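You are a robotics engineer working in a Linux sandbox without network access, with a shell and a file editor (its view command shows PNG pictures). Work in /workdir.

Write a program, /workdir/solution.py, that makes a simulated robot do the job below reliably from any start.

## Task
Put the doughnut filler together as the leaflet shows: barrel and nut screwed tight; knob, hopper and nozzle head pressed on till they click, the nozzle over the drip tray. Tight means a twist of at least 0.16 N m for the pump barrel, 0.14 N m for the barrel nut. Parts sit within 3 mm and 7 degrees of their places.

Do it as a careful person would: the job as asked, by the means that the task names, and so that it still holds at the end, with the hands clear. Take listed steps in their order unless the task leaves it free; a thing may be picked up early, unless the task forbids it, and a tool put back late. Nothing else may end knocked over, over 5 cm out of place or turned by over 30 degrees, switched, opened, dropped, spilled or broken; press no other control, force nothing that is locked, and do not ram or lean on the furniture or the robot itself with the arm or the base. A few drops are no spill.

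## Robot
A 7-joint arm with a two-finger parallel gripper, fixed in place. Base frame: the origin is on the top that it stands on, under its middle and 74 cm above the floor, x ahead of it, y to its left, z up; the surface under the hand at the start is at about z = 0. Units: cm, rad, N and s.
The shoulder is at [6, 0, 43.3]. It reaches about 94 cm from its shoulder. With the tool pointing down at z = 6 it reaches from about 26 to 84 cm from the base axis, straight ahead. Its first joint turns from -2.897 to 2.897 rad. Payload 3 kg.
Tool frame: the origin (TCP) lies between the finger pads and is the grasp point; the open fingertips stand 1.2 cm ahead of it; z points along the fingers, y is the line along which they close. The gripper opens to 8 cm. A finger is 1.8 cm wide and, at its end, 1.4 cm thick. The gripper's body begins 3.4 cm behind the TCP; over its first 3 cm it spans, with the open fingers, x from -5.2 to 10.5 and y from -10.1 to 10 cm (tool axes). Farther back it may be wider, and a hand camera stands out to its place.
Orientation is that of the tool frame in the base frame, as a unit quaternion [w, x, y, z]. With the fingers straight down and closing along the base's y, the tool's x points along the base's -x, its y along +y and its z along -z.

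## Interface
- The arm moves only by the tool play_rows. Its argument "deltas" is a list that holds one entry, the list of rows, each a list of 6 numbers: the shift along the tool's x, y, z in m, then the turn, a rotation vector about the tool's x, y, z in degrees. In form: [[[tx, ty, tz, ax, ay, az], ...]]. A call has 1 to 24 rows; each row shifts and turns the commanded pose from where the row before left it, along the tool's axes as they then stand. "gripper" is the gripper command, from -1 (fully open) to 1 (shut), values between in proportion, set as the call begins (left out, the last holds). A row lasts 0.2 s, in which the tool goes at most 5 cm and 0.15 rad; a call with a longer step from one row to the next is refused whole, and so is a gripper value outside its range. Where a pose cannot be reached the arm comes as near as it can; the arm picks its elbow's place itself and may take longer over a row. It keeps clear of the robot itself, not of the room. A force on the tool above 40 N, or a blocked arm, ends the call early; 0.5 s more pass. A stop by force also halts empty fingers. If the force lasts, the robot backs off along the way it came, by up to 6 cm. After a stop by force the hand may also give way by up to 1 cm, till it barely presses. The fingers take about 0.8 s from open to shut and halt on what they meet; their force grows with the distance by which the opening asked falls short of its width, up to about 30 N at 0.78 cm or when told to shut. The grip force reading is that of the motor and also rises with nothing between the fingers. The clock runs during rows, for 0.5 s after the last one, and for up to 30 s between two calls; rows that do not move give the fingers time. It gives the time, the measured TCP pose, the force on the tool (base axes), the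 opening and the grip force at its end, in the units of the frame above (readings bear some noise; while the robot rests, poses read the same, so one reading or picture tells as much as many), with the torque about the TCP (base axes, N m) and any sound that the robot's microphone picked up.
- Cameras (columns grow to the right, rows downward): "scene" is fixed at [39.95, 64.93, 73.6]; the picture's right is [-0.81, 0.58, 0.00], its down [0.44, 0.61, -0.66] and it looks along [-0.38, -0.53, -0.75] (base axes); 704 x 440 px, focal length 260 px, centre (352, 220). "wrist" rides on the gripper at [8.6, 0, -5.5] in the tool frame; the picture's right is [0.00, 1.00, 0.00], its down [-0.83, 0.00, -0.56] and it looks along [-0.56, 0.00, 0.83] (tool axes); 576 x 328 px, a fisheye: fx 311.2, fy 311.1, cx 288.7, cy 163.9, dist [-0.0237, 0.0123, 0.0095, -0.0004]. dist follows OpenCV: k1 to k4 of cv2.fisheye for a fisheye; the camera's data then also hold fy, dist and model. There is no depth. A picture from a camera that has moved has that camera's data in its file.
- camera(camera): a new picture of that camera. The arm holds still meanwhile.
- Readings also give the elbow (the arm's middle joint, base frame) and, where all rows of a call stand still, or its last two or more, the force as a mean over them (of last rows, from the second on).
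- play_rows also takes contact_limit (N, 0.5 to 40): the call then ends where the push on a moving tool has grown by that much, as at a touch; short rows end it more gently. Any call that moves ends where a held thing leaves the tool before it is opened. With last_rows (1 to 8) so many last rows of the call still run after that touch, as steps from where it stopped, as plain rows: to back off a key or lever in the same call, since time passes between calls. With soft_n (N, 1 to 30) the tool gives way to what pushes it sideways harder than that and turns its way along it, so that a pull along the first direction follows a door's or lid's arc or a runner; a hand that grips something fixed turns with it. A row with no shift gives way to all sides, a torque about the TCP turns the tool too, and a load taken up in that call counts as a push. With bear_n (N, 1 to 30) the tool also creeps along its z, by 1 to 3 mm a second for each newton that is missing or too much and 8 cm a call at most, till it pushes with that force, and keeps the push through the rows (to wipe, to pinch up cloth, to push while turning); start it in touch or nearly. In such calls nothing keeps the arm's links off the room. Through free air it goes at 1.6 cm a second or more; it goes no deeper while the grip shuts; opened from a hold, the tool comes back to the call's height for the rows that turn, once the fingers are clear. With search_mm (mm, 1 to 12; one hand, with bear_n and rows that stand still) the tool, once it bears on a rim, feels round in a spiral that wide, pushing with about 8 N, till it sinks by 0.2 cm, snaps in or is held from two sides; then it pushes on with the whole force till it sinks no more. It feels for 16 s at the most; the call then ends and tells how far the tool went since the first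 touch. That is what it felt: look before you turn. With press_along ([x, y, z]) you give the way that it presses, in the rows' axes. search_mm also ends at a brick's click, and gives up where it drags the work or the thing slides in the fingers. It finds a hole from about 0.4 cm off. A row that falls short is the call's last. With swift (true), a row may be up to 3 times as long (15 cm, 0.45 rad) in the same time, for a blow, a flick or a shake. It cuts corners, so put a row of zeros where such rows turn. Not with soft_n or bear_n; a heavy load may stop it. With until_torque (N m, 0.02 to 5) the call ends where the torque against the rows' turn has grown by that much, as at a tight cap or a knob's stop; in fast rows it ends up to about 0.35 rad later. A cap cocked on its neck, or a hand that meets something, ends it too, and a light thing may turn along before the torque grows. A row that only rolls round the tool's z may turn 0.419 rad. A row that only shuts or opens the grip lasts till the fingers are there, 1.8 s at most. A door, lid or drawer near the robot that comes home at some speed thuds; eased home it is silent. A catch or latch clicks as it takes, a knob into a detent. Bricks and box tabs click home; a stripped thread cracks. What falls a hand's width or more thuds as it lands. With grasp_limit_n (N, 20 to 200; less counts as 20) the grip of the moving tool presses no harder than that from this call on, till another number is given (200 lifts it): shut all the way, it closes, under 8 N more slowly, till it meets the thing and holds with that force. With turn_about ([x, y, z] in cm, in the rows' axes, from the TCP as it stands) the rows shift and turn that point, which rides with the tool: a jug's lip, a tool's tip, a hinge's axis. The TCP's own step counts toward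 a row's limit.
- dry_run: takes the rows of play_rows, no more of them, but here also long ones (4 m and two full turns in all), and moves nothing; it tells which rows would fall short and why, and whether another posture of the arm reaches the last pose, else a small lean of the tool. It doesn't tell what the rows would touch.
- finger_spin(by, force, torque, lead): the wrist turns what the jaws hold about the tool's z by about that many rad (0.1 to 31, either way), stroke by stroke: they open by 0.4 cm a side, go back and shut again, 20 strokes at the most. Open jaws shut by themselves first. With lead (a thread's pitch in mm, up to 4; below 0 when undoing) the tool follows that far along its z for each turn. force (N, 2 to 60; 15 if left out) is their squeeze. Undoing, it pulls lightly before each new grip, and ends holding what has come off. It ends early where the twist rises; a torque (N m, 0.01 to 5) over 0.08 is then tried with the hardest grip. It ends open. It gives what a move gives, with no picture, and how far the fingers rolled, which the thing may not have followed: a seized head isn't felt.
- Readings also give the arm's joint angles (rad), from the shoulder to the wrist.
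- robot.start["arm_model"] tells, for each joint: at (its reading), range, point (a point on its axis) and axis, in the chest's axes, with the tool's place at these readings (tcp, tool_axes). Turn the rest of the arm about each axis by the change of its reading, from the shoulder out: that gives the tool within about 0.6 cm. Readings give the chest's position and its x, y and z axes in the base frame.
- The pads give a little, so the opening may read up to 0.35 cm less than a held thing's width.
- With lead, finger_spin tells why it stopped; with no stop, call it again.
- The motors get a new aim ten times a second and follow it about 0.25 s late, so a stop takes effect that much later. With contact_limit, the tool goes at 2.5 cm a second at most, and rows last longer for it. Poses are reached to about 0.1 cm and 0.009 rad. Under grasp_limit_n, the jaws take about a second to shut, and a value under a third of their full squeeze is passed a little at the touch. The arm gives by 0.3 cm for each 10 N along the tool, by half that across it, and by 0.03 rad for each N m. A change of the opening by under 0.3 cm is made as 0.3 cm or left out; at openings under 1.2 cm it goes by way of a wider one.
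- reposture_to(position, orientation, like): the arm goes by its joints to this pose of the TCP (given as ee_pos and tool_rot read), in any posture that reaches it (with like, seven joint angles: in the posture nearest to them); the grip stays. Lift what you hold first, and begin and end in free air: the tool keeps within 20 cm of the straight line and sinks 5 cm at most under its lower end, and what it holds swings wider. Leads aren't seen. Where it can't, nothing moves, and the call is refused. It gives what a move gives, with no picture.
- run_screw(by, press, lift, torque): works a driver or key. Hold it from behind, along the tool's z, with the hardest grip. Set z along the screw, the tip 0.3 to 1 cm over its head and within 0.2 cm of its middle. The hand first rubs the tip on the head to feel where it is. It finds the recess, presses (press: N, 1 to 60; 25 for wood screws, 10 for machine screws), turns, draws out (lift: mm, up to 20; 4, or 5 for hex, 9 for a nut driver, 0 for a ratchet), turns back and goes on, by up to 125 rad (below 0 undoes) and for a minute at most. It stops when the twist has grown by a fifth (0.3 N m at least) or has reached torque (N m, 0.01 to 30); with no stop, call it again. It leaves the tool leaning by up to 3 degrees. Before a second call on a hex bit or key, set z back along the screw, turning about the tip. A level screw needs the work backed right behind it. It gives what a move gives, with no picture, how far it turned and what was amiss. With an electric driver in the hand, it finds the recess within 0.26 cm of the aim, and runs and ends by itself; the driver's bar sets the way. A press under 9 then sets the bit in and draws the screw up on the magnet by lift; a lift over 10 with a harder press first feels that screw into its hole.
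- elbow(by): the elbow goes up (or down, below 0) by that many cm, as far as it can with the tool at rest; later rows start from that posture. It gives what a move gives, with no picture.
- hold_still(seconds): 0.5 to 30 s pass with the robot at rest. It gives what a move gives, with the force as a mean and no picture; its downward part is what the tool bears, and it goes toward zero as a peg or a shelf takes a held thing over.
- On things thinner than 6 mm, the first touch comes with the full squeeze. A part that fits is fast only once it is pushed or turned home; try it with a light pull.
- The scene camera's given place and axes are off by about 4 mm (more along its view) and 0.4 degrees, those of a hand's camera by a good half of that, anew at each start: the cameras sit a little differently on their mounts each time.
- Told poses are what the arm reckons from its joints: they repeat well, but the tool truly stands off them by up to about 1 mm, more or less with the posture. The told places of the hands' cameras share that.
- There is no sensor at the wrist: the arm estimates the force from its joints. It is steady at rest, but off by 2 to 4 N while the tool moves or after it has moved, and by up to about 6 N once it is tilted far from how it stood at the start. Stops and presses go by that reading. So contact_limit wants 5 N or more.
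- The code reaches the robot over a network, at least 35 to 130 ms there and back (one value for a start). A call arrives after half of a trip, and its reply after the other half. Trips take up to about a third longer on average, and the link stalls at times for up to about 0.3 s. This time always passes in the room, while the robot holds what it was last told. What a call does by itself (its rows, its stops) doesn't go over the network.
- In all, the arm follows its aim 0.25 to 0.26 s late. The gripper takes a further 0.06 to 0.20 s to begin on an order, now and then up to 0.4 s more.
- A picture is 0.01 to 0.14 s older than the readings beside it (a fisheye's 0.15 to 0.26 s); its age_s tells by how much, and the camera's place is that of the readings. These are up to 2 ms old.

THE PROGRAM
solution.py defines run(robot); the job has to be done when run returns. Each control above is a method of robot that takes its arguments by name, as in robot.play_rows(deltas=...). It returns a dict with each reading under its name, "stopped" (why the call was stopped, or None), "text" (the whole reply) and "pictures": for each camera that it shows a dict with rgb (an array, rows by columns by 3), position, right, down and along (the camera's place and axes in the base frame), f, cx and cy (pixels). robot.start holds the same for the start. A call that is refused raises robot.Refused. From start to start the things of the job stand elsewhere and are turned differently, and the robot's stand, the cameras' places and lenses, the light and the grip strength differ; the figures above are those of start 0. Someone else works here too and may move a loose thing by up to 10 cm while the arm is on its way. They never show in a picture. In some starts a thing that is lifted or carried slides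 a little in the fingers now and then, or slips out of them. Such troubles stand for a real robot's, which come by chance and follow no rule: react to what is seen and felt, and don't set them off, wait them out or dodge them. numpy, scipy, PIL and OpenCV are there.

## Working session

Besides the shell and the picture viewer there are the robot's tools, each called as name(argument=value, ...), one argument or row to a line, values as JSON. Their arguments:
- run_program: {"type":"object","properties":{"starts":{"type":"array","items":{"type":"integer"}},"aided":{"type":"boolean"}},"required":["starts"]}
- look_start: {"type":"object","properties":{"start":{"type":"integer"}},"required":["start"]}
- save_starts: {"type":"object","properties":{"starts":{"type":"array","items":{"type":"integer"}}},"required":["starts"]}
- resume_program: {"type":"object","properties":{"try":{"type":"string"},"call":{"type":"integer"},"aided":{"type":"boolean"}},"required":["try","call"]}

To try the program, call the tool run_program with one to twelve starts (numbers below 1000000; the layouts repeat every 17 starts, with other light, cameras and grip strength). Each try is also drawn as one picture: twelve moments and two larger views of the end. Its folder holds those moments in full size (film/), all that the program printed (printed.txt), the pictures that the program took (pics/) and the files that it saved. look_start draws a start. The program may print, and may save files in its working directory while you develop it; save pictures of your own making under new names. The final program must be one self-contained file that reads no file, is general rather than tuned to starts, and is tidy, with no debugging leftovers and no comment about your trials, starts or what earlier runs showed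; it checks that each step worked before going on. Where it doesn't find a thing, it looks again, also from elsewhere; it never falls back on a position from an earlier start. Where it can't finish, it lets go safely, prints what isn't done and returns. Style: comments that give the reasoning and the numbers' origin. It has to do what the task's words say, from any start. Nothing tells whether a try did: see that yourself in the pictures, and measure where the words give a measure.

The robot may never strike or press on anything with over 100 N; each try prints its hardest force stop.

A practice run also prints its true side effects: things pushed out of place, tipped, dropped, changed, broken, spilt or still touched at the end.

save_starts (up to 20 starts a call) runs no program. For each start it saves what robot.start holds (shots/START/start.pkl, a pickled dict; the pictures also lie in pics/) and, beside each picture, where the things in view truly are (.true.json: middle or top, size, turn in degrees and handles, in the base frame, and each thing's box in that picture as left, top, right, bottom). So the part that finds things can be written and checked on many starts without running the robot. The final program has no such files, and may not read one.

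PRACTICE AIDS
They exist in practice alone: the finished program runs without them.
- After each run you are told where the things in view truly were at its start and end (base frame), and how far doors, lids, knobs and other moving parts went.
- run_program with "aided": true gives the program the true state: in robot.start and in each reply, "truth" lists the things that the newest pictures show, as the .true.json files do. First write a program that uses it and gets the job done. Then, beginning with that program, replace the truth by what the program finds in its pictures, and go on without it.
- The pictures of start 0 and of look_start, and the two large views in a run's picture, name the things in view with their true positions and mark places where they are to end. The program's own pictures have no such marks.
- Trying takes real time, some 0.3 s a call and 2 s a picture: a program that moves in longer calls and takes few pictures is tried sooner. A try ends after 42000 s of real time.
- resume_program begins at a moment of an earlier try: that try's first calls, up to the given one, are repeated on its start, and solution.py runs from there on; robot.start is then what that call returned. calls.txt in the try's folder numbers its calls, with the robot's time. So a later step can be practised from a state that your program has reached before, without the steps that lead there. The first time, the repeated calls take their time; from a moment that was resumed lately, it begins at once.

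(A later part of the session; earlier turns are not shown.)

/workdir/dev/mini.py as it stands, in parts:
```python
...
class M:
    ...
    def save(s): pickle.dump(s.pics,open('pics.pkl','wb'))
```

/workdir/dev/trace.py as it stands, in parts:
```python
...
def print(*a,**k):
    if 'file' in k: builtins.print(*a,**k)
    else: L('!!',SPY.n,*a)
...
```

run_program(
  starts=[400,408,403],
  aided=true,
)

```text
start 400: the program ran to its end; ended at 1045 s after 543 calls; force stops 0; side effects: none; picture: runs/060_start400/film.png
truly, at the start (base frame, cm): filler base middle [37.3, 32.4, 3.7], turned 2.0 degrees; valve middle [46.5, 46.2, 1.8], turned -11.0 degrees; seal ring middle [-0.6, 38.7, 1.0], turned 71.0 degrees; valve middle [51.3, 16.9, 1.8], turned -67.0 degrees; seal ring middle [-6.5, 30.3, 0.9], turned -11.0 degrees; hopper lid middle [78.7, 37.5, 2.2], turned 18.0 degrees; spring middle [61.4, 21.6, 3.1], turned 166.0 degrees; piston middle [76.1, 8.7, 4.5], turned 63.0 degrees; dose ring middle [68.2, 31.2, 1.1], turned -90.0 degrees; hopper middle [16.9, 50.3, 5.5], turned 166.0 degrees; nozzle head middle [19.6, 62.9, 2.3], turned -123.0 degrees; pump barrel middle [64.4, 40.1, 2.5], turned 135.0 degrees; barrel nut middle [66.2, 12.1, 0.8], turned 167.0 degrees; pump knob middle [28.2, 48.9, 1.5], turned -91.0 degrees
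truly, at the end (base frame, cm): filler base middle [37.4, 32.4, 3.7], turned 2.0 degrees; seal ring middle [28.5, 35.7, 5.7], turned -19.0 degrees; seal ring middle [47.1, 36.3, 5.7], turned -103.0 degrees; hopper lid middle [28.4, 35.6, 18.1], turned -145.0 degrees; spring middle [39.0, 36.0, 9.0], turned 126.0 degrees; piston middle [39.1, 36.0, 16.0], turned -130.0 degrees; dose ring middle [39.1, 36.0, 14.9], turned 32.0 degrees; hopper middle [28.4, 35.6, 11.6], turned 21.0 degrees; nozzle head middle [47.2, 33.4, 8.4], turned 3.0 degrees; pump barrel middle [39.0, 35.9, 9.5], turned 152.0 degrees; barrel nut middle [39.0, 35.9, 13.5], turned 172.0 degrees; pump knob middle [39.1, 36.0, 21.0], turned -89.0 degrees; drying mat middle [6.0, 28.3, 0.3], turned -7.0 degrees

start 408: the program ran to its end; ended at 1240 s after 635 calls; force stops 0; side effects: none; picture: runs/060_start408/film.png
truly, at the start (base frame, cm): filler base middle [29.6, 12.7, 3.7], turned -89.0 degrees; valve middle [44.1, 26.5, 1.8], turned -100.0 degrees; seal ring middle [35.6, 40.0, 1.0], turned 20.0 degrees; valve middle [43.8, 0.7, 1.8], turned 179.0 degrees; seal ring middle [19.8, 51.6, 1.0], turned -80.0 degrees; hopper lid middle [33.6, -19.9, 2.2], turned -157.0 degrees; spring middle [16.1, -27.4, 2.6], turned 137.0 degrees; piston middle [23.7, -26.2, 5.0], turned 27.0 degrees; dose ring middle [16.4, 9.0, 0.6], turned -38.0 degrees; hopper middle [34.2, 56.0, 6.0], turned -93.0 degrees; nozzle head middle [43.1, 14.7, 2.3], turned 166.0 degrees; pump barrel middle [46.7, -9.8, 2.4], turned -22.0 degrees; barrel nut middle [32.3, -37.9, 0.8], turned -85.0 degrees; pump knob middle [50.6, 17.0, 1.5], turned -158.0 degrees; leaflet middle [61.4, -14.0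, 13.3], turned -90.0 degrees; drying mat middle [34.5, -19.0, 0.3], turned -90.0 degrees
truly, at the end (base frame, cm): filler base middle [29.6, 12.7, 3.7], turned -89.0 degrees; seal ring middle [33.1, 21.6, 5.7], turned -145.0 degrees; seal ring middle [33.2, 2.9, 5.7], turned -51.0 degrees; hopper lid middle [33.1, 21.6, 18.1], turned -97.0 degrees; spring middle [33.3, 11.1, 9.0], turned -95.0 degrees; piston middle [33.2, 11.0, 16.0], turned 102.0 degrees; dose ring middle [33.2, 10.9, 14.9], turned -29.0 degrees; hopper middle [33.0, 21.5, 11.6], turned 177.0 degrees; nozzle head middle [30.4, 3.0, 8.4], turned -90.0 degrees; pump barrel middle [33.1, 10.9, 9.5], turned -74.0 degrees; barrel nut middle [33.1, 10.9, 13.5], turned -25.0 degrees; pump knob middle [33.2, 11.0, 21.0], turned 3.0 degrees; drying mat middle [30.5, 45.3, 0.3], turned -80.0 degrees

start 403: the program ran to its end; ended at 1185 s after 603 calls; force stops 0; side effects: none; picture: runs/060_start403/film.png
truly, at the start (base frame, cm): filler base middle [28.2, 17.7, 3.7], turned -44.0 degrees; valve middle [22.9, 35.6, 0.8], turned -124.0 degrees; seal ring middle [12.4, 30.8, 1.0], turned 136.0 degrees; valve middle [29.5, -19.8, 1.8], turned -84.0 degrees; seal ring middle [-9.2, 37.8, 1.0], turned 159.0 degrees; hopper lid middle [68.1, -6.0, 2.1], turned -149.0 degrees; spring middle [43.0, 5.2, 3.1], turned 45.0 degrees; piston middle [33.5, -16.3, 1.1], turned -166.0 degrees; dose ring middle [52.5, 11.7, 1.1], turned -172.0 degrees; hopper middle [3.0, 50.5, 6.0], turned 166.0 degrees; nozzle head middle [16.6, 46.1, 2.2], turned 106.0 degrees; pump barrel middle [20.2, -9.2, 2.0], turned 158.0 degrees; barrel nut middle [60.9, -21.8, 0.8], turned -123.0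 degrees; pump knob middle [31.4, 38.3, 1.5], turned 153.0 degrees; leaflet middle [67.4, 19.4, 13.3], turned -45.0 degrees; drying mat middle [52.0, -3.2, 0.3], turned -45.0 degrees
truly, at the end (base frame, cm): filler base middle [28.2, 17.7, 3.7], turned -44.0 degrees; seal ring middle [24.4, 26.4, 5.7], turned 93.0 degrees; seal ring middle [37.8, 13.5, 5.7], turned 115.0 degrees; hopper lid middle [24.4, 26.4, 18.1], turned -94.0 degrees; spring middle [32.0, 19.2, 9.0], turned 74.0 degrees; piston middle [31.9, 19.0, 16.0], turned 38.0 degrees; dose ring middle [31.9, 19.0, 14.9], turned 8.0 degrees; hopper middle [24.3, 26.4, 11.6], turned 110.0 degrees; nozzle head middle [35.8, 11.4, 8.4], turned -44.0 degrees; pump barrel middle [31.9, 19.0, 9.5], turned 75.0 degrees; barrel nut middle [31.9, 19.0, 13.5], turned -108.0 degrees; pump knob middle [31.9, 19.0, 21.0], turned 124.0 degrees; drying mat middle [3.7, 35.6, 0.3], turned -36.0 degrees
```

```bash
cd /workdir && cat > cl <<'E'
#!/usr/bin/env python3
import sys,glob
d=sorted(glob.glob('/workdir/runs/'+sys.argv[1]+'*'))[-1]; a,b=int(sys.argv[2]),int(sys.argv[3]); t0=0; out=[]
for l in open(d+'/calls.txt'):
    w=l.split(); n=int(w[0]); t=float(w[1])
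    if a<=n<=b: out.append((f'[{n}]' if n%10==0 else '')+{'play_rows':'p','reposture_to':'R','camera':'c','finger_spin':'S'}.get(w[3],w[3])+('' if w[3]=='camera' else f'{t-t0:.1f}'))
    t0=t
print(' '.join(out))
E
chmod +x cl; ./cl 059_start400 90 215; ls runs/059_start400/pics | wc -l; ./sm 060
```

```text
[90]R2.2 c R2.2 c p2.1 R3.5 c p4.3 c p1.9 [100]p1.1 c p1.9 R2.1 c p1.1 p2.1 p1.3 p1.4 p1.1 [110]p0.9 p1.2 R1.8 c R3.0 c p1.7 R1.7 p1.6 p5.4 [120]p1.6 p1.4 p1.1 R2.5 c R2.5 c R4.6 c p3.8 [130]R5.8 c p4.5 c p1.9 p1.4 c p2.0 R2.3 R1.1 [140]c p1.8 p2.9 p1.0 p2.0 R2.5 R1.1 c R3.8 c [150]R2.4 c p1.7 R4.2 c p4.5 c p1.9 p1.2 c [160]p2.1 R1.2 c p0.8 R2.9 c p1.9 p2.8 p1.0 p2.0 [170]R2.4 R1.1 c R1.9 c R3.2 c R2.3 R1.6 c [180]R1.8 R2.4 c R2.3 R1.5 c R2.5 c R5.0 c [190]p1.7 R1.6 c p4.4 c p1.9 p1.4 c p2.0 R1.4 [200]R4.0 c p1.1 p1.6 p1.3 p1.4 p1.2 p1.0 p1.2 R1.4 [210]c R2.8 c p1.7 R1.4 p1.7
360
060_start400: !! 538 The filler is put together.|END 13 538 1044.6|
060_start403: feel 64 [24.11,26.36,9.15] [-0.21,-0.08,0.04]|feel 115 [38.5,13.86,8.79] [0.12,0.18,-0.07]|!! 231 pump barrel: it slipped out of the fingers|feel 350 [32.48,19.39,15.65] [-0.09,-0.07,0.0]|!! 597 The filler is put together.|END 13 597 1185.3|
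060_start408: !! 494 pump knob: it slipped out of the fingers|!! 626 The filler is put together.|END 13 626 1239.8|
```

```bash
cd /workdir && grep -h "passed its limit" runs/0[3-6]*/all.txt | sed -E 's/.*limit at ([0-9]+) N.*/\1/' | sort -n | tr '\n' ' '; echo; grep "passed its limit" runs/0[4-6]*/all.txt | sed -E 's/ q \[.*//; s/runs.//; s/.all.txt//; s/the force on the tool passed its//; s/\(the readings.*stop\)//' | cut -c1-210 | tail -30
```

```text
40 40 40 40 40 40 40 40 40 40 43 45 47 49 
042_start106:564 play_r {'contact_limit': 10} t1203.6 p[32.12, 24.77, 2.5] F[-2.1, 0.7, 1.6] Mz0.08 w6.38/0 stopped in row 2:  limit at 40 N  
042_start114:190 play_r {'contact_limit': 31} t337.9 p[37.66, 13.53, 7.32] F[-0.5, -0.2, 4.5] Mz0.07 w3.37/0 stopped in row 4:  limit at 49 N  
045_start129:104 play_r {'contact_limit': 10} t193.7 p[17.03, 33.66, 7.99] F[-1.5, -1.5, 2.3] Mz0.07 w2.97/0 stopped in row 5:  limit at 40 N  
057_start312:214 play_r  t413.1 p[33.96, 0.38, 7.36] F[-0.7, 0.5, -0.8] Mz-0.06 w3.45/0 stopped in row 4:  limit at 40 N  
058_start303:283 play_r {'contact_limit': 6} t536.6 p[25.71, 24.65, 13.27] F[-2.5, -2.3, 2.5] Mz0.27 w3.81/44 stopped in row 11:  limit at 40 N  
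```

```bash
cd /workdir && ./cl 059_start400 214 300; echo; ./cl 059_start400 440 614; cat dev/src/g_room.py
```

```text
R1.4 p1.7 p5.3 p1.6 p1.4 p1.2 [220]R1.7 c R3.2 c R2.6 c p3.5 R8.2 c p4.3 [230]c p1.9 p1.2 c p1.9 R4.2 R1.3 c p1.9 p2.9 [240]p1.0 p2.0 R3.5 R1.1 c R3.5 c R3.9 c p1.9 [250]R2.4 c p4.5 c p1.9 p1.7 c p2.0 R4.6 c [260]p1.5 p2.8 p1.0 p1.3 R1.4 c R3.6 c p1.5 R5.5 [270]R1.3 p1.5 S67.2 S34.8 p1.0 p0.9 R1.5 R1.3 c R2.9 [280]c R3.1 c R3.6 c R3.3 c p1.6 R4.7 c [290]p4.3 c p1.9 p1.2 c p1.8 R2.7 R1.0 c p1.0 [300]p4.6

[440]R1.2 c p0.9 p5.2 p1.0 p1.2 R1.4 R1.0 c R3.4 [450]c R2.7 R2.0 c R3.1 R1.1 c R1.9 R4.9 c [460]p2.7 R1.3 R2.2 c p4.4 c p1.9 p1.6 c p2.1 [470]R2.5 R1.2 c p0.9 p3.1 p2.2 p2.0 p1.2 R1.4 c [480]R3.8 c R2.3 c R1.7 R2.2 c R4.5 R1.4 c [490]p2.9 R1.9 c p4.4 c p1.9 p1.2 c p2.0 R1.5 [500]c p1.2 p4.5 p1.0 p1.4 R1.9 c R3.9 c p2.4 [510]R3.8 p1.6 p3.8 p1.3 p1.0 p1.0 R0.9 p1.5 p4.0 p1.4 [520]p1.0 R2.9 R0.9 c R3.5 c R3.1 c p3.4 R4.3 [530]c p4.5 c p1.0 p3.7 R2.9 R1.3 c R2.0 R3.0 [540]R1.2 c R1.9 R1.8 R1.3 c R0.9 c R3.5 c [550]R3.3 c R3.6 c R3.6 c R3.1 c R5.2 R1.4 [560]c R3.6 c R3.2 c p3.0 R1.9 R3.4 c p4.5 [570]c p1.9 p1.7 c p2.2 R5.3 R1.3 c p1.2 p3.9 [580]p2.2 p1.4 p1.4 R1.4 c R2.6 c R3.6 c R3.4 [590]c R2.5 c p2.4 R7.8 c p4.3 c p1.8 p1.2 [600]c p2.1 R6.0 R1.4 c p1.0 p2.9 p1.1 p1.2 R2.5 [610]c R4.2 c p1.5 p0.8
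# ------------------------------------------------------------ keeping clear

class Thing:
    """Something in the room; its pose is None while it is lost."""

    def __init__(self, shape, pose=None, loose=True):
        self.shape, self.pose, self.loose = shape, pose, loose
        self.leads = []     # places where it may be, not yet looked at closely
        self.astray = False     # it may have fallen, and lie anyhow, even on the filler
        self.missed_at = np.inf     # its middle when it last seemed to be gone

    @property
    def middle(self):
        return self.pose.place(self.shape.middle)


Held = namedtuple("Held", "shape pose")     # the pose is in the tool frame
# A way down from top by near (3 cm off) to tool, and the arm's posture at the top.
Approach = namedtuple("Approach", "cost tool near top posture")
NO_APPROACH = Approach(np.inf, None, None, None, None)

# The tallest part is 11.5 cm high on a mat, so above this height a moved part cannot be struck.
SAFE_HEIGHT = 12.5
AMPLE = 3.0     # more room than this is worth nothing
# Capsules (link, end, end, radius) round the arm, measured in the scene camera's pictures.
ARM_CAPSULES = [(0, (0, -6, 0), (0, 6, 0), 6.0), (1, (0, 0, -30), (0, 0, -18), 6.0),
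                (1, (0, 7, -18), (0, 7.5, 0), 5.0), (2, (0, 0, 0), (-8.8, 0, 0), 5.5),
                (3, (0, 0, -14), (0, 0, -25), 4.8)]


def crowding(gap):
    """The cost of having only this much room."""
    return np.inf if gap < 0.15 else 1.5 / gap - 1.5 / AMPLE


class Room:
    """Plans the arm's moves between the given things."""

    def __init__(self, arm, table, things, work=None):
        """work: a point; the fittings on the upright line through it are meant to be touched."""
        self.kinematics, self.failed, self.table, self.work = arm.kinematics, arm.failed, table, work
        self.steps = [(t.pose, piece.ends) for t in things if t.shape in (MAT, BASE)
                      for piece in t.shape.pieces if isinstance(piece, Block)]
        self.safe_height = max([SAFE_HEIGHT] + [STUB_TOP + t.shape.height + 1 for t in things if t.astray])
        solid = [t for t in things if t.shape is not MAT]
        self.points = np.vstack([t.pose.place(t.shape.cloud) for t in solid])
        # The robot keeps 0.8 cm off its own stand by itself, and would fall short of a nearer pose.
        self.margin = np.concatenate([[0.8 * (t.shape is STAND)] * len(t.shape.cloud) for t in solid])
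        if work is not None:
            keep = (np.linalg.norm((self.points - work)[:, :2], axis=1) > 2.8) | (self.points[:, 2] < DECK + 0.1)
            self.points, self.margin = self.points[keep], self.margin[keep]
        self.tree = cKDTree(self.points)

    def around(self, point, radius):
        near = self.tree.query_ball_point(point, radius + AMPLE + 1, return_sorted=False)
        return self.points[near], self.margin[near]

    def ground(self, points):
        """The height of the table, mat or base under the points."""
        height = np.zeros(points.shape[:-1])
        for pose, (low, high) in self.steps:
            local = pose.local(points)[..., :2]
            height = np.maximum(height, high[2] * ((local > low[:2] - 0.15) & (local < high[:2] + 0.15)).all(-1))
        return height

    def free_spots(self, near):
        """Level places with room round them, in easy reach; the best first."""
        spots = grid([-50, -70], [75, 70], 2.0).reshape(-1, 3)
        out = np.linalg.norm((spots - self.kinematics.shoulder)[:, :2], axis=1)
        ground = self.ground(spots[:, None] + 5 * heading(spaced(0, 2 * np.pi, 0.4)))
        room = np.minimum(cKDTree(self.points[:, :2]).query(spots[:, :2])[0], self.table.room(spots) - 6)
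        merit = np.minimum(room, 13) - 0.3 * np.maximum(np.abs(out - 50), 8)
        merit -= 0.04 * np.linalg.norm(spots - near, axis=1)
        merit[(np.ptp(ground, axis=1) > 0) | (room < 7) | (out < 33) | (out > 72)] = -np.inf
        while merit.max() > -np.inf:
            i = merit.argmax()
            yield spots[i] + EZ * ground[i, 0]
            merit[np.linalg.norm(spots - spots[i], axis=1) < 8] = -np.inf

    def wall_gap(self, points):
        """Walls and windows begin some 4 cm beyond the table, except where the robot stands."""
        out = np.linalg.norm((points - self.kinematics.shoulder)[..., :2], axis=-1)
        return np.maximum(self.table.room(points) + 3, 34 - out).min()

    def hand_gap(self, tool, width, held=None):
        fingers = finger_boxes(width)
        corners = tool.place(np.vstack([BODY_CORNERS, *box_corners(fingers)]))
        body, tips = slice(len(BODY_CORNERS)), slice(len(BODY_CORNERS), None)
        # Only the fingertips may come near the ground; it is known well, so their gap counts more.
        ground = self.ground(corners)
        height = corners[:, 2] - ground
        gap = min(AMPLE, height[body].min(), 0.8 + 10 * height[tips].min(), self.wall_gap(corners))
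        if gap > 0:
            points, margin = self.around(tool.place([0, 0, -7]), 13.5)
            local = tool.local(points)
            near = (np.abs(local[:, 0]) < 4) & (points[:, 2] > min(ground[tips].max() + 0.1, corners[:, 2].min()))
            gap = (body_gaps(local) - margin).min(initial=gap)
            gap = (box_gaps(local[near], fingers) - margin[near]).min(initial=gap)
        if held and gap > 0:
            pose = tool @ held.pose
            points, margin = self.around(pose.place(held.shape.middle), held.shape.reach)
            gap = (held.shape.tree.query(pose.local(points))[0] - margin).min(initial=gap)
        return gap

    def arm_gap(self, q):
        links, gap = self.kinematics.links(q), AMPLE
        for link, *ends, radius in ARM_CAPSULES:
            a, b = ends = links[link].place(ends)
            points, margin = self.around((a + b) / 2, np.linalg.norm(b - a) / 2 + radius)
            along = np.clip((points - a) @ (b - a) / ((b - a) @ (b - a)), 0, 1)
            gaps = np.linalg.norm(points - a - along[:, None] * (b - a), axis=1) - margin
            gap = min(gap, gaps.min(initial=min(ends[:, 2].min(), self.wall_gap(ends))) - radius)
        return gap

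    @staticmethod
    def lowest(tool, held=None):
        """The height of the lowest point of the hand and its load."""
        low = tool.place(np.vstack([BODY_CORNERS, *box_corners(finger_boxes(8))]))[:, 2].min()
        return min(low, (tool @ held.pose).place(held.shape.cloud)[:, 2].min()) if held else low

    def approach(self, tool, width, least, held=None, limit=np.inf, entry=EZ):
        """The best way down to a tool pose: from the safe height, else from least cm above it.

        The last 3 cm come from the direction entry; beside the robot's plate the rest slants off it.
        """
        outward = (tool.p - np.clip(tool.p, *PLATE.ends)) * [1, 1, 0]
        slant = 0.4 * unit(outward) * (np.linalg.norm(outward) < 4.5 and tool.p[2] < DECK)

        def raised(rise):
            return tool.shifted(entry * min(rise, 3) + (EZ + slant) * max(0, rise - 3))

        most = max(least, self.safe_height - self.lowest(tool, held) + 3 * (1 - entry[2]))
        risk = 4.0 * sum(np.less(tool.gap(pose), (1.5, 0.4)).all() for pose in self.failed)
        tight = 0.0
        for rise in np.arange(0, most + 0.1, 3.0):
            tight = max(tight, crowding(self.hand_gap(raised(rise), width)))
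            if risk + tight >= limit:
                return NO_APPROACH
        best = NO_APPROACH
        for rise in np.linspace(most, least, 1 + int((most - least + 2) / 3)):
            cost = risk + tight + 0.3 * (most - rise)
            if cost >= min(limit, best.cost):
                break
            q, strain = self.kinematics.postures([raised(rise), raised(rise / 2), tool])
            if cost + strain < min(limit, best.cost):
                cost += strain + crowding(min(self.arm_gap(q[0]), self.arm_gap(q[2])))
                if cost < best.cost:
                    best = Approach(cost, tool, raised(3), raised(rise), q[0])
        return best

    def sweep_cost(self, start, end, width, held, setting_out):
        """The risk of a move on which the joints turn evenly: little room, or low over the table.

        An arm that sets out from what seems too tight a place may go wherever the room grows.
        """
        steps = 2 + int(np.abs(end - start) @ [60, 60, 45, 50, 25, 25, 12] / 4)    # levers in cm
        cost, before, widest = 0.0, None, np.inf
        for q in np.linspace(start, end, steps + 1)[:-1]:
            tool = self.kinematics.tool(q)
            low = self.lowest(tool, held)
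            gap = min(self.hand_gap(tool, width, held), self.arm_gap(q), low - 0.5)
            if before:
                cost += 4 * crowding(max(gap, 0.3) if gap > widest - 0.1 else gap)
                cost += 0.3 * max(0, self.safe_height - 0.7 - low) * np.linalg.norm((tool.p - before.p)[:2])
                widest = max(widest, gap)
            elif setting_out:
                widest = gap
            if cost == np.inf:
                break
            before = tool
        return cost

    def route(self, start, end, width, held):
        """Postures that lead from start to end, by way of higher ones where that is safer."""
        nodes = [start, end]
        for q in (start, end):
            tool = self.kinematics.tool(q)
            # An easy posture with the hand pointing down, 38 cm out from the shoulder and 40 cm up.
            nodes.append(np.array([bearing(tool.p - self.kinematics.shoulder), -0.45, 0, 2.65, 0, 0.94, q[6]]))
            if abs(q[4]) > 1.5:     # a wrist that is turned over needs more height to turn back
                nodes.append(np.r_[nodes[-1][0], -0.3, 0, 2.2, q[4:]])
            inward = unit((self.table.pose.p - tool.p) * [1, 1, 0])
            for shift in (5 * EZ, 12 * EZ, 20 * EZ, 12 * (EZ + inward)):
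                raised, strain = self.kinematics.nearest(q, tool.shifted(shift))
                if np.linalg.norm(raised - q) + 0.1 * strain < 2:
                    nodes.append(raised)
        queue, reached = [(0.0, True, [0])], set()
        while queue:
            cost, checked, path = heapq.heappop(queue)
            if path[-1] in reached or cost == np.inf:
                continue
            if not checked:     # a leg's risk is worked out only once it matters
                risk = self.sweep_cost(nodes[path[-2]], nodes[path[-1]], width, held, len(path) == 2)
                heapq.heappush(queue, (cost + risk, True, path))
            elif path[-1] == 1:
                return [nodes[i] for i in path[1:]]
            else:
                reached.add(path[-1])
                for i, q in enumerate(nodes):
                    heapq.heappush(queue, (cost + 1 + np.abs(q - nodes[path[-1]]).max(), False, path + [i]))
        raise OutOfReach("there is no clear way for the arm")
```

```bash
cd /workdir && printf 'def run(robot):\n    print(robot.start.get("stopped"), robot.start.get("ee_pos"))\n' > solution.py
```

```text
(no output)
```

resume_program(
  try="059_start400",
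  call=216,
)

```text
start 400: the program ran to its end; ended at 348 s after 0 calls; force stops 0; side effects: filler seal is still touched; picture: runs/061_start400/film.png
truly, at the start (base frame, cm): filler base middle [37.3, 32.4, 3.7], turned 2.0 degrees; valve middle [46.5, 46.2, 1.8], turned -11.0 degrees; seal ring middle [-0.6, 38.7, 1.0], turned 71.0 degrees; valve middle [51.3, 16.9, 1.8], turned -67.0 degrees; seal ring middle [-6.5, 30.3, 0.9], turned -11.0 degrees; hopper lid middle [78.7, 37.5, 2.2], turned 18.0 degrees; spring middle [61.4, 21.6, 3.1], turned 166.0 degrees; piston middle [76.1, 8.7, 4.5], turned 63.0 degrees; dose ring middle [68.2, 31.2, 1.1], turned -90.0 degrees; hopper middle [16.9, 50.3, 5.5], turned 166.0 degrees; nozzle head middle [19.6, 62.9, 2.3], turned -123.0 degrees; pump barrel middle [64.4, 40.1, 2.5], turned 135.0 degrees; barrel nut middle [66.2, 12.1, 0.8], turned 167.0 degrees; pump knob middle [28.2, 48.9, 1.5], turned -91.0 degrees
truly, at the end (base frame, cm): filler base middle [37.3, 32.4, 3.7], turned 2.0 degrees; valve middle [47.0, 36.2, 7.0], turned -87.0 degrees; seal ring middle [28.5, 35.6, 5.7], turned -18.0 degrees; valve middle [28.5, 35.6, 7.0], turned 25.0 degrees; seal ring middle [47.1, 36.3, 6.5], turned -163.0 degrees; hopper lid middle [78.7, 37.5, 2.2], turned 18.0 degrees; spring middle [61.4, 21.6, 3.1], turned 166.0 degrees; piston middle [76.1, 8.7, 4.5], turned 63.0 degrees; dose ring middle [68.2, 31.2, 1.1], turned -90.0 degrees; hopper middle [16.9, 50.3, 5.5], turned 166.0 degrees; nozzle head middle [19.6, 62.9, 2.3], turned -123.0 degrees; pump barrel middle [64.4, 40.1, 2.5], turned 135.0 degrees; barrel nut middle [66.2, 12.1, 0.8], turned 167.0 degrees; pump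 knob middle [28.2, 48.9, 1.5], turned -91.0 degrees; drying mat middle [68.3, 34.9, 0.3], turned 0.0 degrees; leaflet middle [60.9, 60.1, 13.3], turned 1.0 degrees
None [47.06, 36.21, 8.1]
```

```bash
cd /workdir && sed -n 213,219p runs/059_start400/calls.txt; ls runs/061_start400; cat runs/061_start400/calls.txt | tail -3; grep -A2 "'contact_limit': 31" runs/060_*/all.txt | sed -E 's/ q \[.*//; s/runs.060_start//; s/.all.txt//; s/play_r//' | cut -c1-200
```

```text
213 339.2 s play_rows
214 340.6 s reposture_to
215 342.3 s play_rows
216 347.6 s play_rows
217 349.2 s play_rows
218 350.6 s play_rows
219 351.8 s play_rows
calls.txt
film
film.png
printed.txt
solution.py
214 340.6 s reposture_to
215 342.3 s play_rows
216 347.6 s play_rows
400:117  {'contact_limit': 31} t180.6 p[28.45, 35.59, 7.81] F[-3.0, -3.4, 17.8] Mz0.2 w3.4/0  
400:118  {'contact_limit': 31} t182.2 p[28.45, 35.59, 7.31] F[-7.0, -4.9, 25.5] Mz0.01 w3.4/0  
400-119   t183.6 p[28.43, 35.58, 8.0] F[-0.7, 0.7, 0.8] Mz-0.12 w3.4/0  
400-120   t184.8 p[28.49, 35.54, 13.69] F[-0.1, 0.5, 0.7] Mz0.03 w3.4/0  
--
400:177  {'contact_limit': 31} t280.9 p[47.09, 36.17, 8.12] F[-7.9, -6.1, 22.4] Mz-0.03 w3.43/0  
400:178  {'contact_limit': 31} t282.5 p[47.11, 36.18, 7.29] F[-7.5, -7.4, 24.7] Mz-0.1 w3.43/1  
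400-179   t283.9 p[47.08, 36.19, 8.01] F[-0.5, -0.6, 0.2] Mz0.07 w3.41/0  
400-180   t285.0 p[47.03, 36.2, 13.71] F[-1.6, -0.1, 0.2] Mz-0.19 w3.41/0  
--
403:154  {'contact_limit': 31} t275.4 p[24.34, 26.46, 7.47] F[1.5, 0.2, 9.2] Mz-0.09 w3.44/0  
403:155  {'contact_limit': 31} t276.9 p[24.34, 26.45, 7.34] F[1.5, -2.0, 30.0] Mz0.08 w3.44/0  
403-156   t278.3 p[24.35, 26.45, 7.92] F[1.1, 0.9, 1.0] Mz-0.07 w3.42/0  
403-157   t279.5 p[24.32, 26.41, 13.7] F[1.2, 1.0, 0.9] Mz0.04 w3.42/0  
--
403:190  {'contact_limit': 31} t335.2 p[37.72, 13.5, 7.77] F[0.2, -2.5, 18.4] Mz0.11 w3.42/0  
403:191  {'contact_limit': 31} t336.8 p[37.7, 13.51, 7.32] F[-0.1, -2.8, 30.0] Mz0.06 w3.42/0  
403-192   t338.2 p[37.69, 13.45, 7.93] F[0.3, 0.0, 0.5] Mz-0.1 w3.42/0  
403-193   t339.3 p[37.73, 13.46, 13.74] F[0.7, 0.1, 0.5] Mz-0.08 w3.42/0  
--
408:195  {'contact_limit': 31} t348.8 p[33.09, 21.53, 7.63] F[-1.2, -1.4, 11.4] Mz0.01 w3.42/0  
408:196  {'contact_limit': 31} t350.4 p[33.12, 21.53, 7.33] F[-1.3, -3.0, 26.8] Mz0.04 w3.42/0  
408-197   t351.7 p[33.18, 21.44, 8.04] F[-1.2, -0.2, -0.2] Mz-0.07 w3.42/0  
408-198   t352.9 p[33.13, 21.5, 13.73] F[-0.5, 0.8, -0.7] Mz0.06 w3.42/0  
--
408:234  {'contact_limit': 31} t422.5 p[33.28, 2.87, 7.62] F[-0.5, -0.1, 12.5] Mz0.04 w3.42/0  
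408:235  {'contact_limit': 31} t424.1 p[33.29, 2.86, 7.32] F[-2.2, 2.8, 26.6] Mz-0.08 w3.42/0  
408-236   t425.4 p[33.25, 2.87, 7.99] F[-0.1, 0.3, 0.3] Mz-0.04 w3.42/0  
408-237   t426.6 p[33.31, 2.87, 13.71] F[-0.8, -0.4, 0.3] Mz-0.15 w3.42/0  
```

```bash
cd /workdir && ./cl 059_start400 300 440; echo; ./cl 059_start400 30 90; echo; ./cl 060_start400 440 543;  cat dev/trace.py | head -70
```

```text
[300]p4.6 p1.0 p1.2 R1.7 c R3.4 c R3.1 c R3.5 [310]c R2.8 c p1.8 R5.4 c p4.5 c p1.9 p1.0 [320]c p2.0 R2.9 R0.9 c p1.0 p4.2 p1.0 p1.2 R1.5 [330]R1.3 c R3.5 c R2.9 c R2.8 c R2.1 c [340]p2.4 R6.2 R0.9 c p4.5 c p1.8 p1.9 c p2.0 [350]R2.6 R1.0 c p1.0 p5.4 p3.0 p1.0 p1.4 R2.5 R1.2 [360]c R3.2 c p3.3 R2.0 R2.5 R1.3 p1.8 p1.6 p5.4 [370]p1.0 p5.4 p1.6 p5.4 p1.0 p5.4 p1.7 p5.4 p1.6 p5.4 [380]p1.6 p5.4 p1.4 p5.5 p1.6 p5.4 p1.4 p5.4 p1.8 p5.4 [390]p1.6 p5.4 p1.6 p5.4 p1.4 p5.3 p1.9 p4.6 p1.4 p4.6 [400]p1.6 p1.0 p1.3 p1.0 p1.8 p1.7 p1.4 p1.2 p1.8 p1.9 [410]p1.4 p1.4 p1.8 p2.1 p1.4 p1.6 p1.0 R1.9 R2.0 R1.3 [420]c R3.6 c R1.6 R2.0 c R2.8 c R2.5 c [430]p1.4 R2.2 c p4.3 c p1.9 p1.2 c p2.0 R4.1 [440]R1.2

[30]c R1.2 c R1.6 c R18.5 c R3.2 c R3.1 [40]c p2.2 R2.3 c p4.4 c p1.9 p1.0 c p2.0 [50]R2.3 c p1.3 p4.2 p1.0 p1.4 R1.9 c R2.8 c [60]R2.4 c R3.2 c R4.0 c p1.8 R2.0 R2.6 c [70]p4.5 c p1.8 p1.2 c p2.0 R2.6 c p1.2 p2.5 [80]p3.2 p1.1 p1.0 p1.4 R1.3 c R3.8 c R2.9 c [90]R2.2

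[440]p2.2 p1.8 p1.2 R1.5 R1.3 c R2.8 c R2.3 c [450]R1.8 R2.3 c R2.1 R3.2 c p2.7 R4.4 c p4.5 [460]c p2.0 p1.1 c p2.1 R4.1 c p1.2 p4.6 p1.0 [470]p1.4 R1.9 c R3.9 c p2.6 R3.7 p1.6 p3.8 p1.3 [480]p1.0 p1.0 R0.9 p1.6 p3.9 p1.4 p1.0 R2.9 R1.1 c [490]R3.5 c R3.3 c p3.0 R4.4 c p4.5 c p1.9 [500]p1.7 c p2.1 R1.9 R4.3 R1.3 c p1.3 p3.8 p2.2 [510]p1.8 p1.4 R1.4 c R2.6 c R3.4 c R3.4 c [520]R2.4 c p2.4 R7.8 c p4.3 c p1.9 p1.2 c [530]p2.0 R6.2 R1.5 c p1.1 p2.9 p1.0 p1.2 R2.5 c [540]R4.1 c p1.6 p0.8
import sys,traceback,builtins
JOB=None
def print(*a,**k):
    if 'file' in k: builtins.print(*a,**k)
    else: L('!!',SPY.n,*a)
def after(cls,name,fn):
    f=getattr(cls,name)
    def g(s,*a,**k):
        o=f(s,*a,**k); fn(s,o,*a,**k); return o
    setattr(cls,name,g)
def TT(shape,pose):
    o=[t for t in SPY.truth if t['name']==shape.name]
    if not o or pose is None: return 'T-'
    c=pose.place((shape.cloud.min(0)+shape.cloud.max(0))/2); t=min(o,key=lambda t:np.linalg.norm(c-t['centre'])); return f"err{c-t['centre']} tilt{np.degrees(pose.tilt):.0f}/{t['tilt']}"
def _look(s,o):
    fr=sys._getframe(2); names=[]
    while fr and len(names)<4:
        if fr.f_code.co_name not in('g','<listcomp>'): names.append(fr.f_code.co_name)
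        fr=fr.f_back
    PICS[-1].update(tag=names[names[0]=='look_at'],step=SPY.step,mount=(s.mount.p,s.mount.R),held=s.held and (s.held.shape.name,s.held.pose.p,s.held.pose.R),things=[(t.shape.name,t.pose and (t.pose.p,t.pose.R),t.loose) for t in JOB.work.things])
after(Arm,'look',_look)
after(Workplace,'measure_base',lambda s,o:L('base',TT(BASE,s.base.pose),np.degrees(bearing(s.base.pose.R[:,0])).round(1),'mount',s.arm.mount.p))
after(Workplace,'identify',lambda s,o,th,v:L('ident doubt',*[t.shape.name for t in o]))
after(Workplace,'inspect',lambda s,o,t,g,again=0:L(' insp',SPY.n,len(PICS)-1,t.shape.name,f'{o.score:.2f}',o.pose.place(t.shape.middle),TT(t.shape,o.pose)))
def _sh(s,o,v,t,*a,**k):
    p=fit(t.shape,t.pose,v,[0.3,0.3,0.01,0.003,0.003,0.02],.4); L('  shows',len(PICS)-1,t.shape.name,o,f'{edge_match(t.shape,p,v):.2f} {p.gap(t.pose)[0]:.2f}',TT(t.shape,t.pose))
after(Workplace,'shows',_sh)
after(Workplace,'sight_on',lambda s,o,t,seat,h:L('  sight',len(PICS)-1,t.shape.name,'%.2f %.2f'%o,TT(t.shape,seat)))
after(Handler,'pick',lambda s,o,t,p:L(' pick',SPY.n,f'lean{np.degrees(np.pi-p.grip.tool.tilt):.0f} cost {p.grip.cost:.1f} {p.pick.cost:.1f} {p.place.cost:.1f} w{s.arm.width} to',p.goal.p))
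after(Handler,'check_hold',lambda s,o,v:L('  hand',len(PICS)-1,TT(s.arm.held.shape,s.arm.pose@s.arm.held.pose)))
after(Arm,'bear',lambda s,o,*a,**k:k and L('  feel',SPY.n,SPY.o['ee_pos'],SPY.o.get('the tool went since the first touch')))
after(Job,'press',lambda s,o,*a:L('  press',SPY.n,f'{o:.2f}',s.arm.heard))
after(Job,'nut_stroke',lambda s,o,*a:L('  stroke',SPY.n,len(o[1]),f'{o[0].cost:.1f}'))
_g=Arm.grip
def nutyaw(s,w,**k):
    t=s.twist; _g(s,w,**k)
    if w==6.2 and JOB.turned>THREAD-.4: L('  nut %.1f drop %.2f'%(JOB.turned-THREAD,t-s.twist),*[x['yaw'] for x in SPY.r.camera(camera='wrist').get('truth') or [] if x['name'] in('barrel nut','pump barrel','filler base')])
Arm.grip=nutyaw
_rel=Handler.release
def rel(s,*a): L('  rel',SPY.n,(s.arm.pose@s.arm.held.pose).p,SPY.o['contact_force'],s.arm.heard); return _rel(s,*a)
Handler.release=rel
_fp=Job.fit_part
def fp(s,step,*a): SPY.step=[i for i,x in enumerate(STEPS) if x is step][0]; L('==',SPY.n,step.shape.name,SPY.o['clock']); return _fp(s,step,*a)
Job.fit_part=fp
_ji=Job.__init__
def ji(s,r):
    global JOB
    JOB=s; _ji(s,r)
Job.__init__=ji
def job(r):
    r.step=-1
    try: RUN(r); L('END',len(JOB.work.fitted),r.n,r.o['clock'])
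    except Exception: L('CRASH',traceback.format_exc()[-900:])
```

```bash
cd /workdir && grep -E "==|nut|stroke" runs/060_start400/log.txt | cut -c1-60 | tr '\n' ';'; echo; ./cl 060_start400 180 380
```

```text
== 34 valve 42.3;== 59 valve 92.8;== 84 seal ring 131.0;== 120 seal ring 184.8;== 180 pump barrel 285.0;== 241 spring 492.1;== 267 piston 531.2;== 294 barrel nut 571.5; insp 300 97 barrel nut 0.69 [66.14 12.05  0.8 ] err[-0.06 -;  shows 98 barrel nut True 0.99 0.06 err[-0.06 -0.05  0.  ] ;  shows 99 barrel nut True 0.99 0.10 err[-0.06 -0.05  0.  ] ;  sight 103 barrel nut 0.91 0.62 err[ 0.07  0.02 -0.6 ] tilt;  stroke 323 25 0.2;  nut -0.0 drop 0.10 2.0 153.0 -176.0;  nut 0.2 drop 0.26 2.0 153.0 173.0;  nut 0.5 drop 0.46 2.0 152.0 172.0;  nut 0.9 drop 0.35 2.0 152.0 172.0;  nut 1.4 drop 0.06 2.0 152.0 172.0;  sight 105 barrel nut 0.93 0.07 err[ 0.07  0.02 -0.  ] tilt;== 383 dose ring 774.7;== 411 pump knob 820.5;== 442 hopper 869.7;== 481 nozzle head 941.0;== 510 hopper lid 992.1;
[180]p1.1 R1.7 c R3.0 c R2.6 c p2.8 R8.0 c [190]p4.3 c p1.9 p1.7 c p1.8 R4.1 R2.1 c p1.9 [200]p3.0 p1.0 p2.7 R3.4 R1.1 c R3.5 c R3.8 c [210]p1.7 R4.6 c p4.5 c p1.9 p1.2 c p2.0 R4.1 [220]c p1.5 p2.8 p1.0 p1.4 R1.3 c R2.7 c p1.5 [230]R6.9 R1.3 p1.6 S66.8 S34.8 p1.0 p0.9 R1.7 R1.3 c [240]R2.8 c R3.1 c R3.6 c R3.2 c p1.5 R2.0 [250]c p4.3 c p1.9 p1.1 c p1.9 R2.6 R1.0 c [260]p1.0 p4.6 p1.0 p1.1 R1.4 c R2.7 c R3.3 c [270]R2.8 c R3.7 c p1.5 R1.2 c p4.5 c p1.9 [280]p1.0 c p2.1 R4.2 R0.9 c p1.1 p4.2 p1.0 p1.2 [290]R1.2 R1.3 c R2.6 c R2.7 c R2.5 c R3.5 [300]c p2.5 R1.3 R2.5 c p4.5 c p1.9 p1.6 c [310]p2.0 R2.8 R1.7 c p1.0 p5.4 p3.2 p1.0 p1.6 R2.4 [320]R1.2 c R3.0 c p3.1 R1.8 R2.5 R1.2 p1.8 p1.8 [330]p5.3 p1.0 p5.4 p1.6 p5.4 p1.1 p5.4 p2.0 p5.4 p1.0 [340]p5.4 p1.7 p5.4 p1.6 p5.4 p1.6 p5.4 p1.4 p5.5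 p1.5 [350]p5.4 p1.4 p5.4 p1.8 p5.4 p1.6 p5.6 p1.6 p5.1 p1.0 [360]c p4.6 p1.6 p0.9 p1.5 c p1.1 p1.8 p1.7 p1.4 [370]c p1.2 p1.6 p1.9 p1.4 c p1.3 p1.6 p2.1 p1.0 [380]c
```

resume_program(
  try="059_start400",
  call=203,
)

```text
start 400: the program ran to its end; ended at 327 s after 0 calls; force stops 0; side effects: filler seal is still touched; picture: runs/062_start400/film.png
truly, at the start (base frame, cm): filler base middle [37.3, 32.4, 3.7], turned 2.0 degrees; valve middle [46.5, 46.2, 1.8], turned -11.0 degrees; seal ring middle [-0.6, 38.7, 1.0], turned 71.0 degrees; valve middle [51.3, 16.9, 1.8], turned -67.0 degrees; seal ring middle [-6.5, 30.3, 0.9], turned -11.0 degrees; hopper lid middle [78.7, 37.5, 2.2], turned 18.0 degrees; spring middle [61.4, 21.6, 3.1], turned 166.0 degrees; piston middle [76.1, 8.7, 4.5], turned 63.0 degrees; dose ring middle [68.2, 31.2, 1.1], turned -90.0 degrees; hopper middle [16.9, 50.3, 5.5], turned 166.0 degrees; nozzle head middle [19.6, 62.9, 2.3], turned -123.0 degrees; pump barrel middle [64.4, 40.1, 2.5], turned 135.0 degrees; barrel nut middle [66.2, 12.1, 0.8], turned 167.0 degrees; pump knob middle [28.2, 48.9, 1.5], turned -91.0 degrees
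truly, at the end (base frame, cm): filler base middle [37.3, 32.4, 3.7], turned 2.0 degrees; valve middle [47.0, 36.2, 7.0], turned -87.0 degrees; seal ring middle [28.5, 35.6, 5.7], turned -18.0 degrees; valve middle [28.5, 35.6, 7.0], turned 25.0 degrees; seal ring middle [47.1, 36.3, 8.2], turned -163.0 degrees; hopper lid middle [78.7, 37.5, 2.2], turned 18.0 degrees; spring middle [61.4, 21.6, 3.1], turned 166.0 degrees; piston middle [76.1, 8.7, 4.5], turned 63.0 degrees; dose ring middle [68.2, 31.2, 1.1], turned -90.0 degrees; hopper middle [16.9, 50.3, 5.5], turned 166.0 degrees; nozzle head middle [19.6, 62.9, 2.3], turned -123.0 degrees; pump barrel middle [64.4, 40.1, 2.5], turned 135.0 degrees; pump knob middle [28.2, 48.9, 1.5], turned -91.0 degrees; drying mat middle [68.3, 34.9, 0.3], turned 0.0 degrees; leaflet middle [60.9, 60.1, 13.3], turned 1.0 degrees; drying mat middle [6.0, 28.3, 0.3], turned -7.0 degrees
None [47.07, 36.2, 9.26]
```

```bash
cd /workdir && ./al 042_start114 188 192; ./al 057_start312 212 215; grep -B1 "passed its limit" runs/0[0-3]*/all.txt | sed -E 's/ q \[.*//; s/runs.//; s/.all.txt//; s/the force on the tool passed its//; s/\(the readings.*stop\)//; s/, /,/g' | cut -c1-170 | tail -24
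```

```text
188 {'cl': 10} t331.3 p[37.71,13.44,11.12] F[0.0,0.3,0.2] Mz-0.06 w3.37/0  
189 {'cl': 31} t336.6 p[37.61,13.54,7.71] F[-4.7,0.4,14.0] Mz-0.1 w3.37/1  
190 {'cl': 31} t337.9 p[37.66,13.53,7.32] F[-0.5,-0.2,4.5] Mz0.07 w3.37/0 stopped in row 4: the force on the tool passed its limit at 49 N 
191  t339.2 p[37.68,13.52,8.84] F[-0.6,-0.9,-0.9] Mz-0.03 w3.37/0  
192  t340.4 p[37.65,13.5,13.72] F[-1.8,1.3,-1.8] Mz-0.09 w3.37/0  
212 {'cl': 31} t410.3 p[34.03,0.28,7.62] F[-1.1,-0.2,10.2] Mz-0.13 w3.45/0  
213 {'cl': 31} t411.8 p[34.03,0.3,7.33] F[0.3,-4.7,26.2] Mz0.04 w3.45/0  
214  t413.1 p[33.96,0.38,7.36] F[-0.7,0.5,-0.8] Mz-0.06 w3.45/0 stopped in row 4: the force on the tool passed its limit at 40 N 
215  t414.6 p[34.04,0.26,13.7] F[0.9,-0.3,-1.2] Mz-0.26 w3.45/0  
--
031_start41-504 play_r {'contact_limit': 10} t944.9 p[42.99,7.26,20.09] F[-0.6,0.5,0.4] Mz-0.16 w8.0/0  
031_start41:505 play_r {'contact_limit': 33} t948.8 p[43.11,7.28,18.4] F[-0.5,0.0,1.8] Mz-0.12 w8.0/0 stopped in row 17:  limit at 40 N  {'heard': 'snap'}
--
031_start47-160 play_r {'contact_limit': 31} t267.2 p[43.13,-12.01,7.31] F[-5.8,1.2,22.3] Mz0.04 w3.42/0  
031_start47:161 play_r  t268.4 p[43.13,-12.01,7.33] F[0.6,-0.3,0.1] Mz-0.09 w3.42/0 stopped in row 4:  limit at 40 N  
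--
032_start30-160 play_r {'contact_limit': 31} t276.8 p[43.16,-11.97,7.33] F[-3.6,3.4,22.6] Mz-0.04 w3.44/0  
032_start30:161 play_r  t278.0 p[43.13,-11.96,7.35] F[1.2,-0.1,0.2] Mz-0.05 w3.44/0 stopped in row 4:  limit at 40 N  
--
032_start42-136 play_r {'contact_limit': 31} t235.4 p[29.57,16.11,8.06] F[-7.6,-5.7,27.4] Mz0.28 w3.51/3  
032_start42:137 play_r {'contact_limit': 31} t236.8 p[29.57,16.1,8.07] F[-1.1,-0.7,4.8] Mz0.08 w3.48/3 stopped in row 4:  limit at 45 N  
--
032_start42-569 play_r {'contact_limit': 6} t1126.7 p[42.49,2.78,10.34] F[3.0,1.0,-3.7] Mz0.22 w4.29/35 stopped in row 16: touch 
032_start42:570 play_r {'bear_n': 28,'press_along': [-0.17141707907170342,0.0014768536213931654,0.9851974441227029]} t1128.6 p[42.55,2.79,9.61] F[3.6,0.7,-2.9] Mz0.2 w4.2
--
032_start50-250 play_r {'gripper': -0.0625} t448.2 p[43.46,4.43,9.29] F[1.4,1.8,0.4] Mz0.2 w4.54/10  
032_start50:251 play_r {'contact_limit': 6} t449.7 p[43.39,4.44,8.68] F[1.7,2.2,0.4] Mz0.12 w4.54/9 stopped in row 5:  limit at 40 N  
--
039_start107-129 play_r {'contact_limit': 10} t212.3 p[35.14,28.44,11.08] F[0.9,-1.5,0.5] Mz0.18 w3.44/0  
039_start107:130 play_r {'contact_limit': 31} t217.3 p[35.06,28.47,8.54] F[1.5,-1.2,0.8] Mz0.05 w3.44/0 stopped in row 22:  limit at 47 N  
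--
039_start117-309 play_r {'contact_limit': 31} t517.3 p[43.61,3.39,7.36] F[-5.1,-1.4,24.3] Mz0.24 w3.43/0  
039_start117:310 play_r  t518.5 p[43.63,3.4,7.37] F[0.0,0.5,1.9] Mz0.19 w3.4/0 stopped in row 4:  limit at 43 N  
```

resume_program(
  try="059_start400",
  call=217,
)

```text
start 400: the program ran to its end; ended at 349 s after 0 calls; force stops 0; side effects: filler seal is still touched; picture: runs/063_start400/film.png
truly, at the start (base frame, cm): filler base middle [37.3, 32.4, 3.7], turned 2.0 degrees; valve middle [46.5, 46.2, 1.8], turned -11.0 degrees; seal ring middle [-0.6, 38.7, 1.0], turned 71.0 degrees; valve middle [51.3, 16.9, 1.8], turned -67.0 degrees; seal ring middle [-6.5, 30.3, 0.9], turned -11.0 degrees; hopper lid middle [78.7, 37.5, 2.2], turned 18.0 degrees; spring middle [61.4, 21.6, 3.1], turned 166.0 degrees; piston middle [76.1, 8.7, 4.5], turned 63.0 degrees; dose ring middle [68.2, 31.2, 1.1], turned -90.0 degrees; hopper middle [16.9, 50.3, 5.5], turned 166.0 degrees; nozzle head middle [19.6, 62.9, 2.3], turned -123.0 degrees; pump barrel middle [64.4, 40.1, 2.5], turned 135.0 degrees; barrel nut middle [66.2, 12.1, 0.8], turned 167.0 degrees; pump knob middle [28.2, 48.9, 1.5], turned -91.0 degrees
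truly, at the end (base frame, cm): filler base middle [37.3, 32.4, 3.7], turned 2.0 degrees; valve middle [47.0, 36.2, 7.0], turned -87.0 degrees; seal ring middle [28.5, 35.6, 5.7], turned -18.0 degrees; valve middle [28.5, 35.6, 7.0], turned 25.0 degrees; seal ring middle [47.1, 36.3, 5.6], turned -163.0 degrees; hopper lid middle [78.7, 37.5, 2.2], turned 18.0 degrees; piston middle [76.1, 8.7, 4.5], turned 63.0 degrees; dose ring middle [68.2, 31.2, 1.1], turned -90.0 degrees; hopper middle [16.9, 50.3, 5.5], turned 166.0 degrees; nozzle head middle [19.6, 62.9, 2.3], turned -123.0 degrees; pump barrel middle [64.4, 40.1, 2.5], turned 135.0 degrees; barrel nut middle [66.2, 12.1, 0.8], turned 167.0 degrees; pump knob middle [28.2, 48.9, 1.5], turned -91.0 degrees; drying mat middle [68.3, 34.9, 0.3], turned 0.0 degrees; leaflet middle [60.9, 60.1, 13.3], turned 1.0 degrees; drying mat middle [6.0, 28.3, 0.3], turned -7.0 degrees
None [47.06, 36.21, 7.29]
```

```bash
cd /workdir && printf 'def run(robot):\n    print(robot.start.get("stopped"), robot.start.get("text")[:330].replace("\\n"," "))\n' > solution.py; rm -f a.png; python3 -c "
from PIL import Image
im=Image.open('runs/059_start400/film.png'); print(im.size); im.thumbnail((1500,1500)); im.save('a.png')"; ls runs/059_start400/film
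```

```text
(1280, 1000)
00_0s.png
01_38s.png
02_92s.png
03_120s.png
04_172s.png
05_248s.png
06_349s.png
07_549s.png
08_761s.png
09_891s.png
10_1045s.png
11_1176s.png
```

resume_program(
  try="059_start400",
  call=161,
)

```text
start 400: the program ran to its end; ended at 265 s after 0 calls; force stops 0; side effects: filler seal is still touched; picture: runs/064_start400/film.png
truly, at the start (base frame, cm): filler base middle [37.3, 32.4, 3.7], turned 2.0 degrees; valve middle [46.5, 46.2, 1.8], turned -11.0 degrees; seal ring middle [-0.6, 38.7, 1.0], turned 71.0 degrees; valve middle [51.3, 16.9, 1.8], turned -67.0 degrees; seal ring middle [-6.5, 30.3, 0.9], turned -11.0 degrees; hopper lid middle [78.7, 37.5, 2.2], turned 18.0 degrees; spring middle [61.4, 21.6, 3.1], turned 166.0 degrees; piston middle [76.1, 8.7, 4.5], turned 63.0 degrees; dose ring middle [68.2, 31.2, 1.1], turned -90.0 degrees; hopper middle [16.9, 50.3, 5.5], turned 166.0 degrees; nozzle head middle [19.6, 62.9, 2.3], turned -123.0 degrees; pump barrel middle [64.4, 40.1, 2.5], turned 135.0 degrees; barrel nut middle [66.2, 12.1, 0.8], turned 167.0 degrees; pump knob middle [28.2, 48.9, 1.5], turned -91.0 degrees
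truly, at the end (base frame, cm): filler base middle [37.3, 32.4, 3.7], turned 2.0 degrees; valve middle [47.0, 36.2, 7.0], turned -87.0 degrees; seal ring middle [28.5, 35.6, 5.7], turned -18.0 degrees; valve middle [28.5, 35.6, 7.0], turned 25.0 degrees; seal ring middle [-2.1, 48.1, 12.9], turned 45.0 degrees; hopper lid middle [78.7, 37.5, 2.2], turned 18.0 degrees; spring middle [61.4, 21.6, 3.1], turned 166.0 degrees; piston middle [76.1, 8.7, 4.5], turned 63.0 degrees; dose ring middle [68.2, 31.2, 1.1], turned -90.0 degrees; hopper middle [16.9, 50.3, 5.5], turned 166.0 degrees; nozzle head middle [19.6, 62.9, 2.3], turned -123.0 degrees; pump barrel middle [64.4, 40.1, 2.5], turned 135.0 degrees; barrel nut middle [66.2, 12.1, 0.8], turned 167.0 degrees; pump knob middle [28.2, 48.9, 1.5], turned -91.0 degrees; drying mat middle [6.0, 28.3, 0.3], turned -7.0 degrees
the held thing left the tool; the commanded pose is now the measured one clock: 265.3 ee_pos: [-2.04, 48.11, 14.01] tool_rot: [-0.001, 0.866, -0.499, -0.001] contact_force: [-1.3, 0.0, 1.3] moment: [0.01, -0.08, -0.09] width: 3.7 grasp_force: 2.6 joint angles: [1.676, 0.421, 0.051, 2.412, -0.065, 0.309, -0.314] elbow: [3.41, 20.3, 68.8] chest position: [-0.01, 0.01, 43.28] chest axes: [[1.0, 0.0, 0.0
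```

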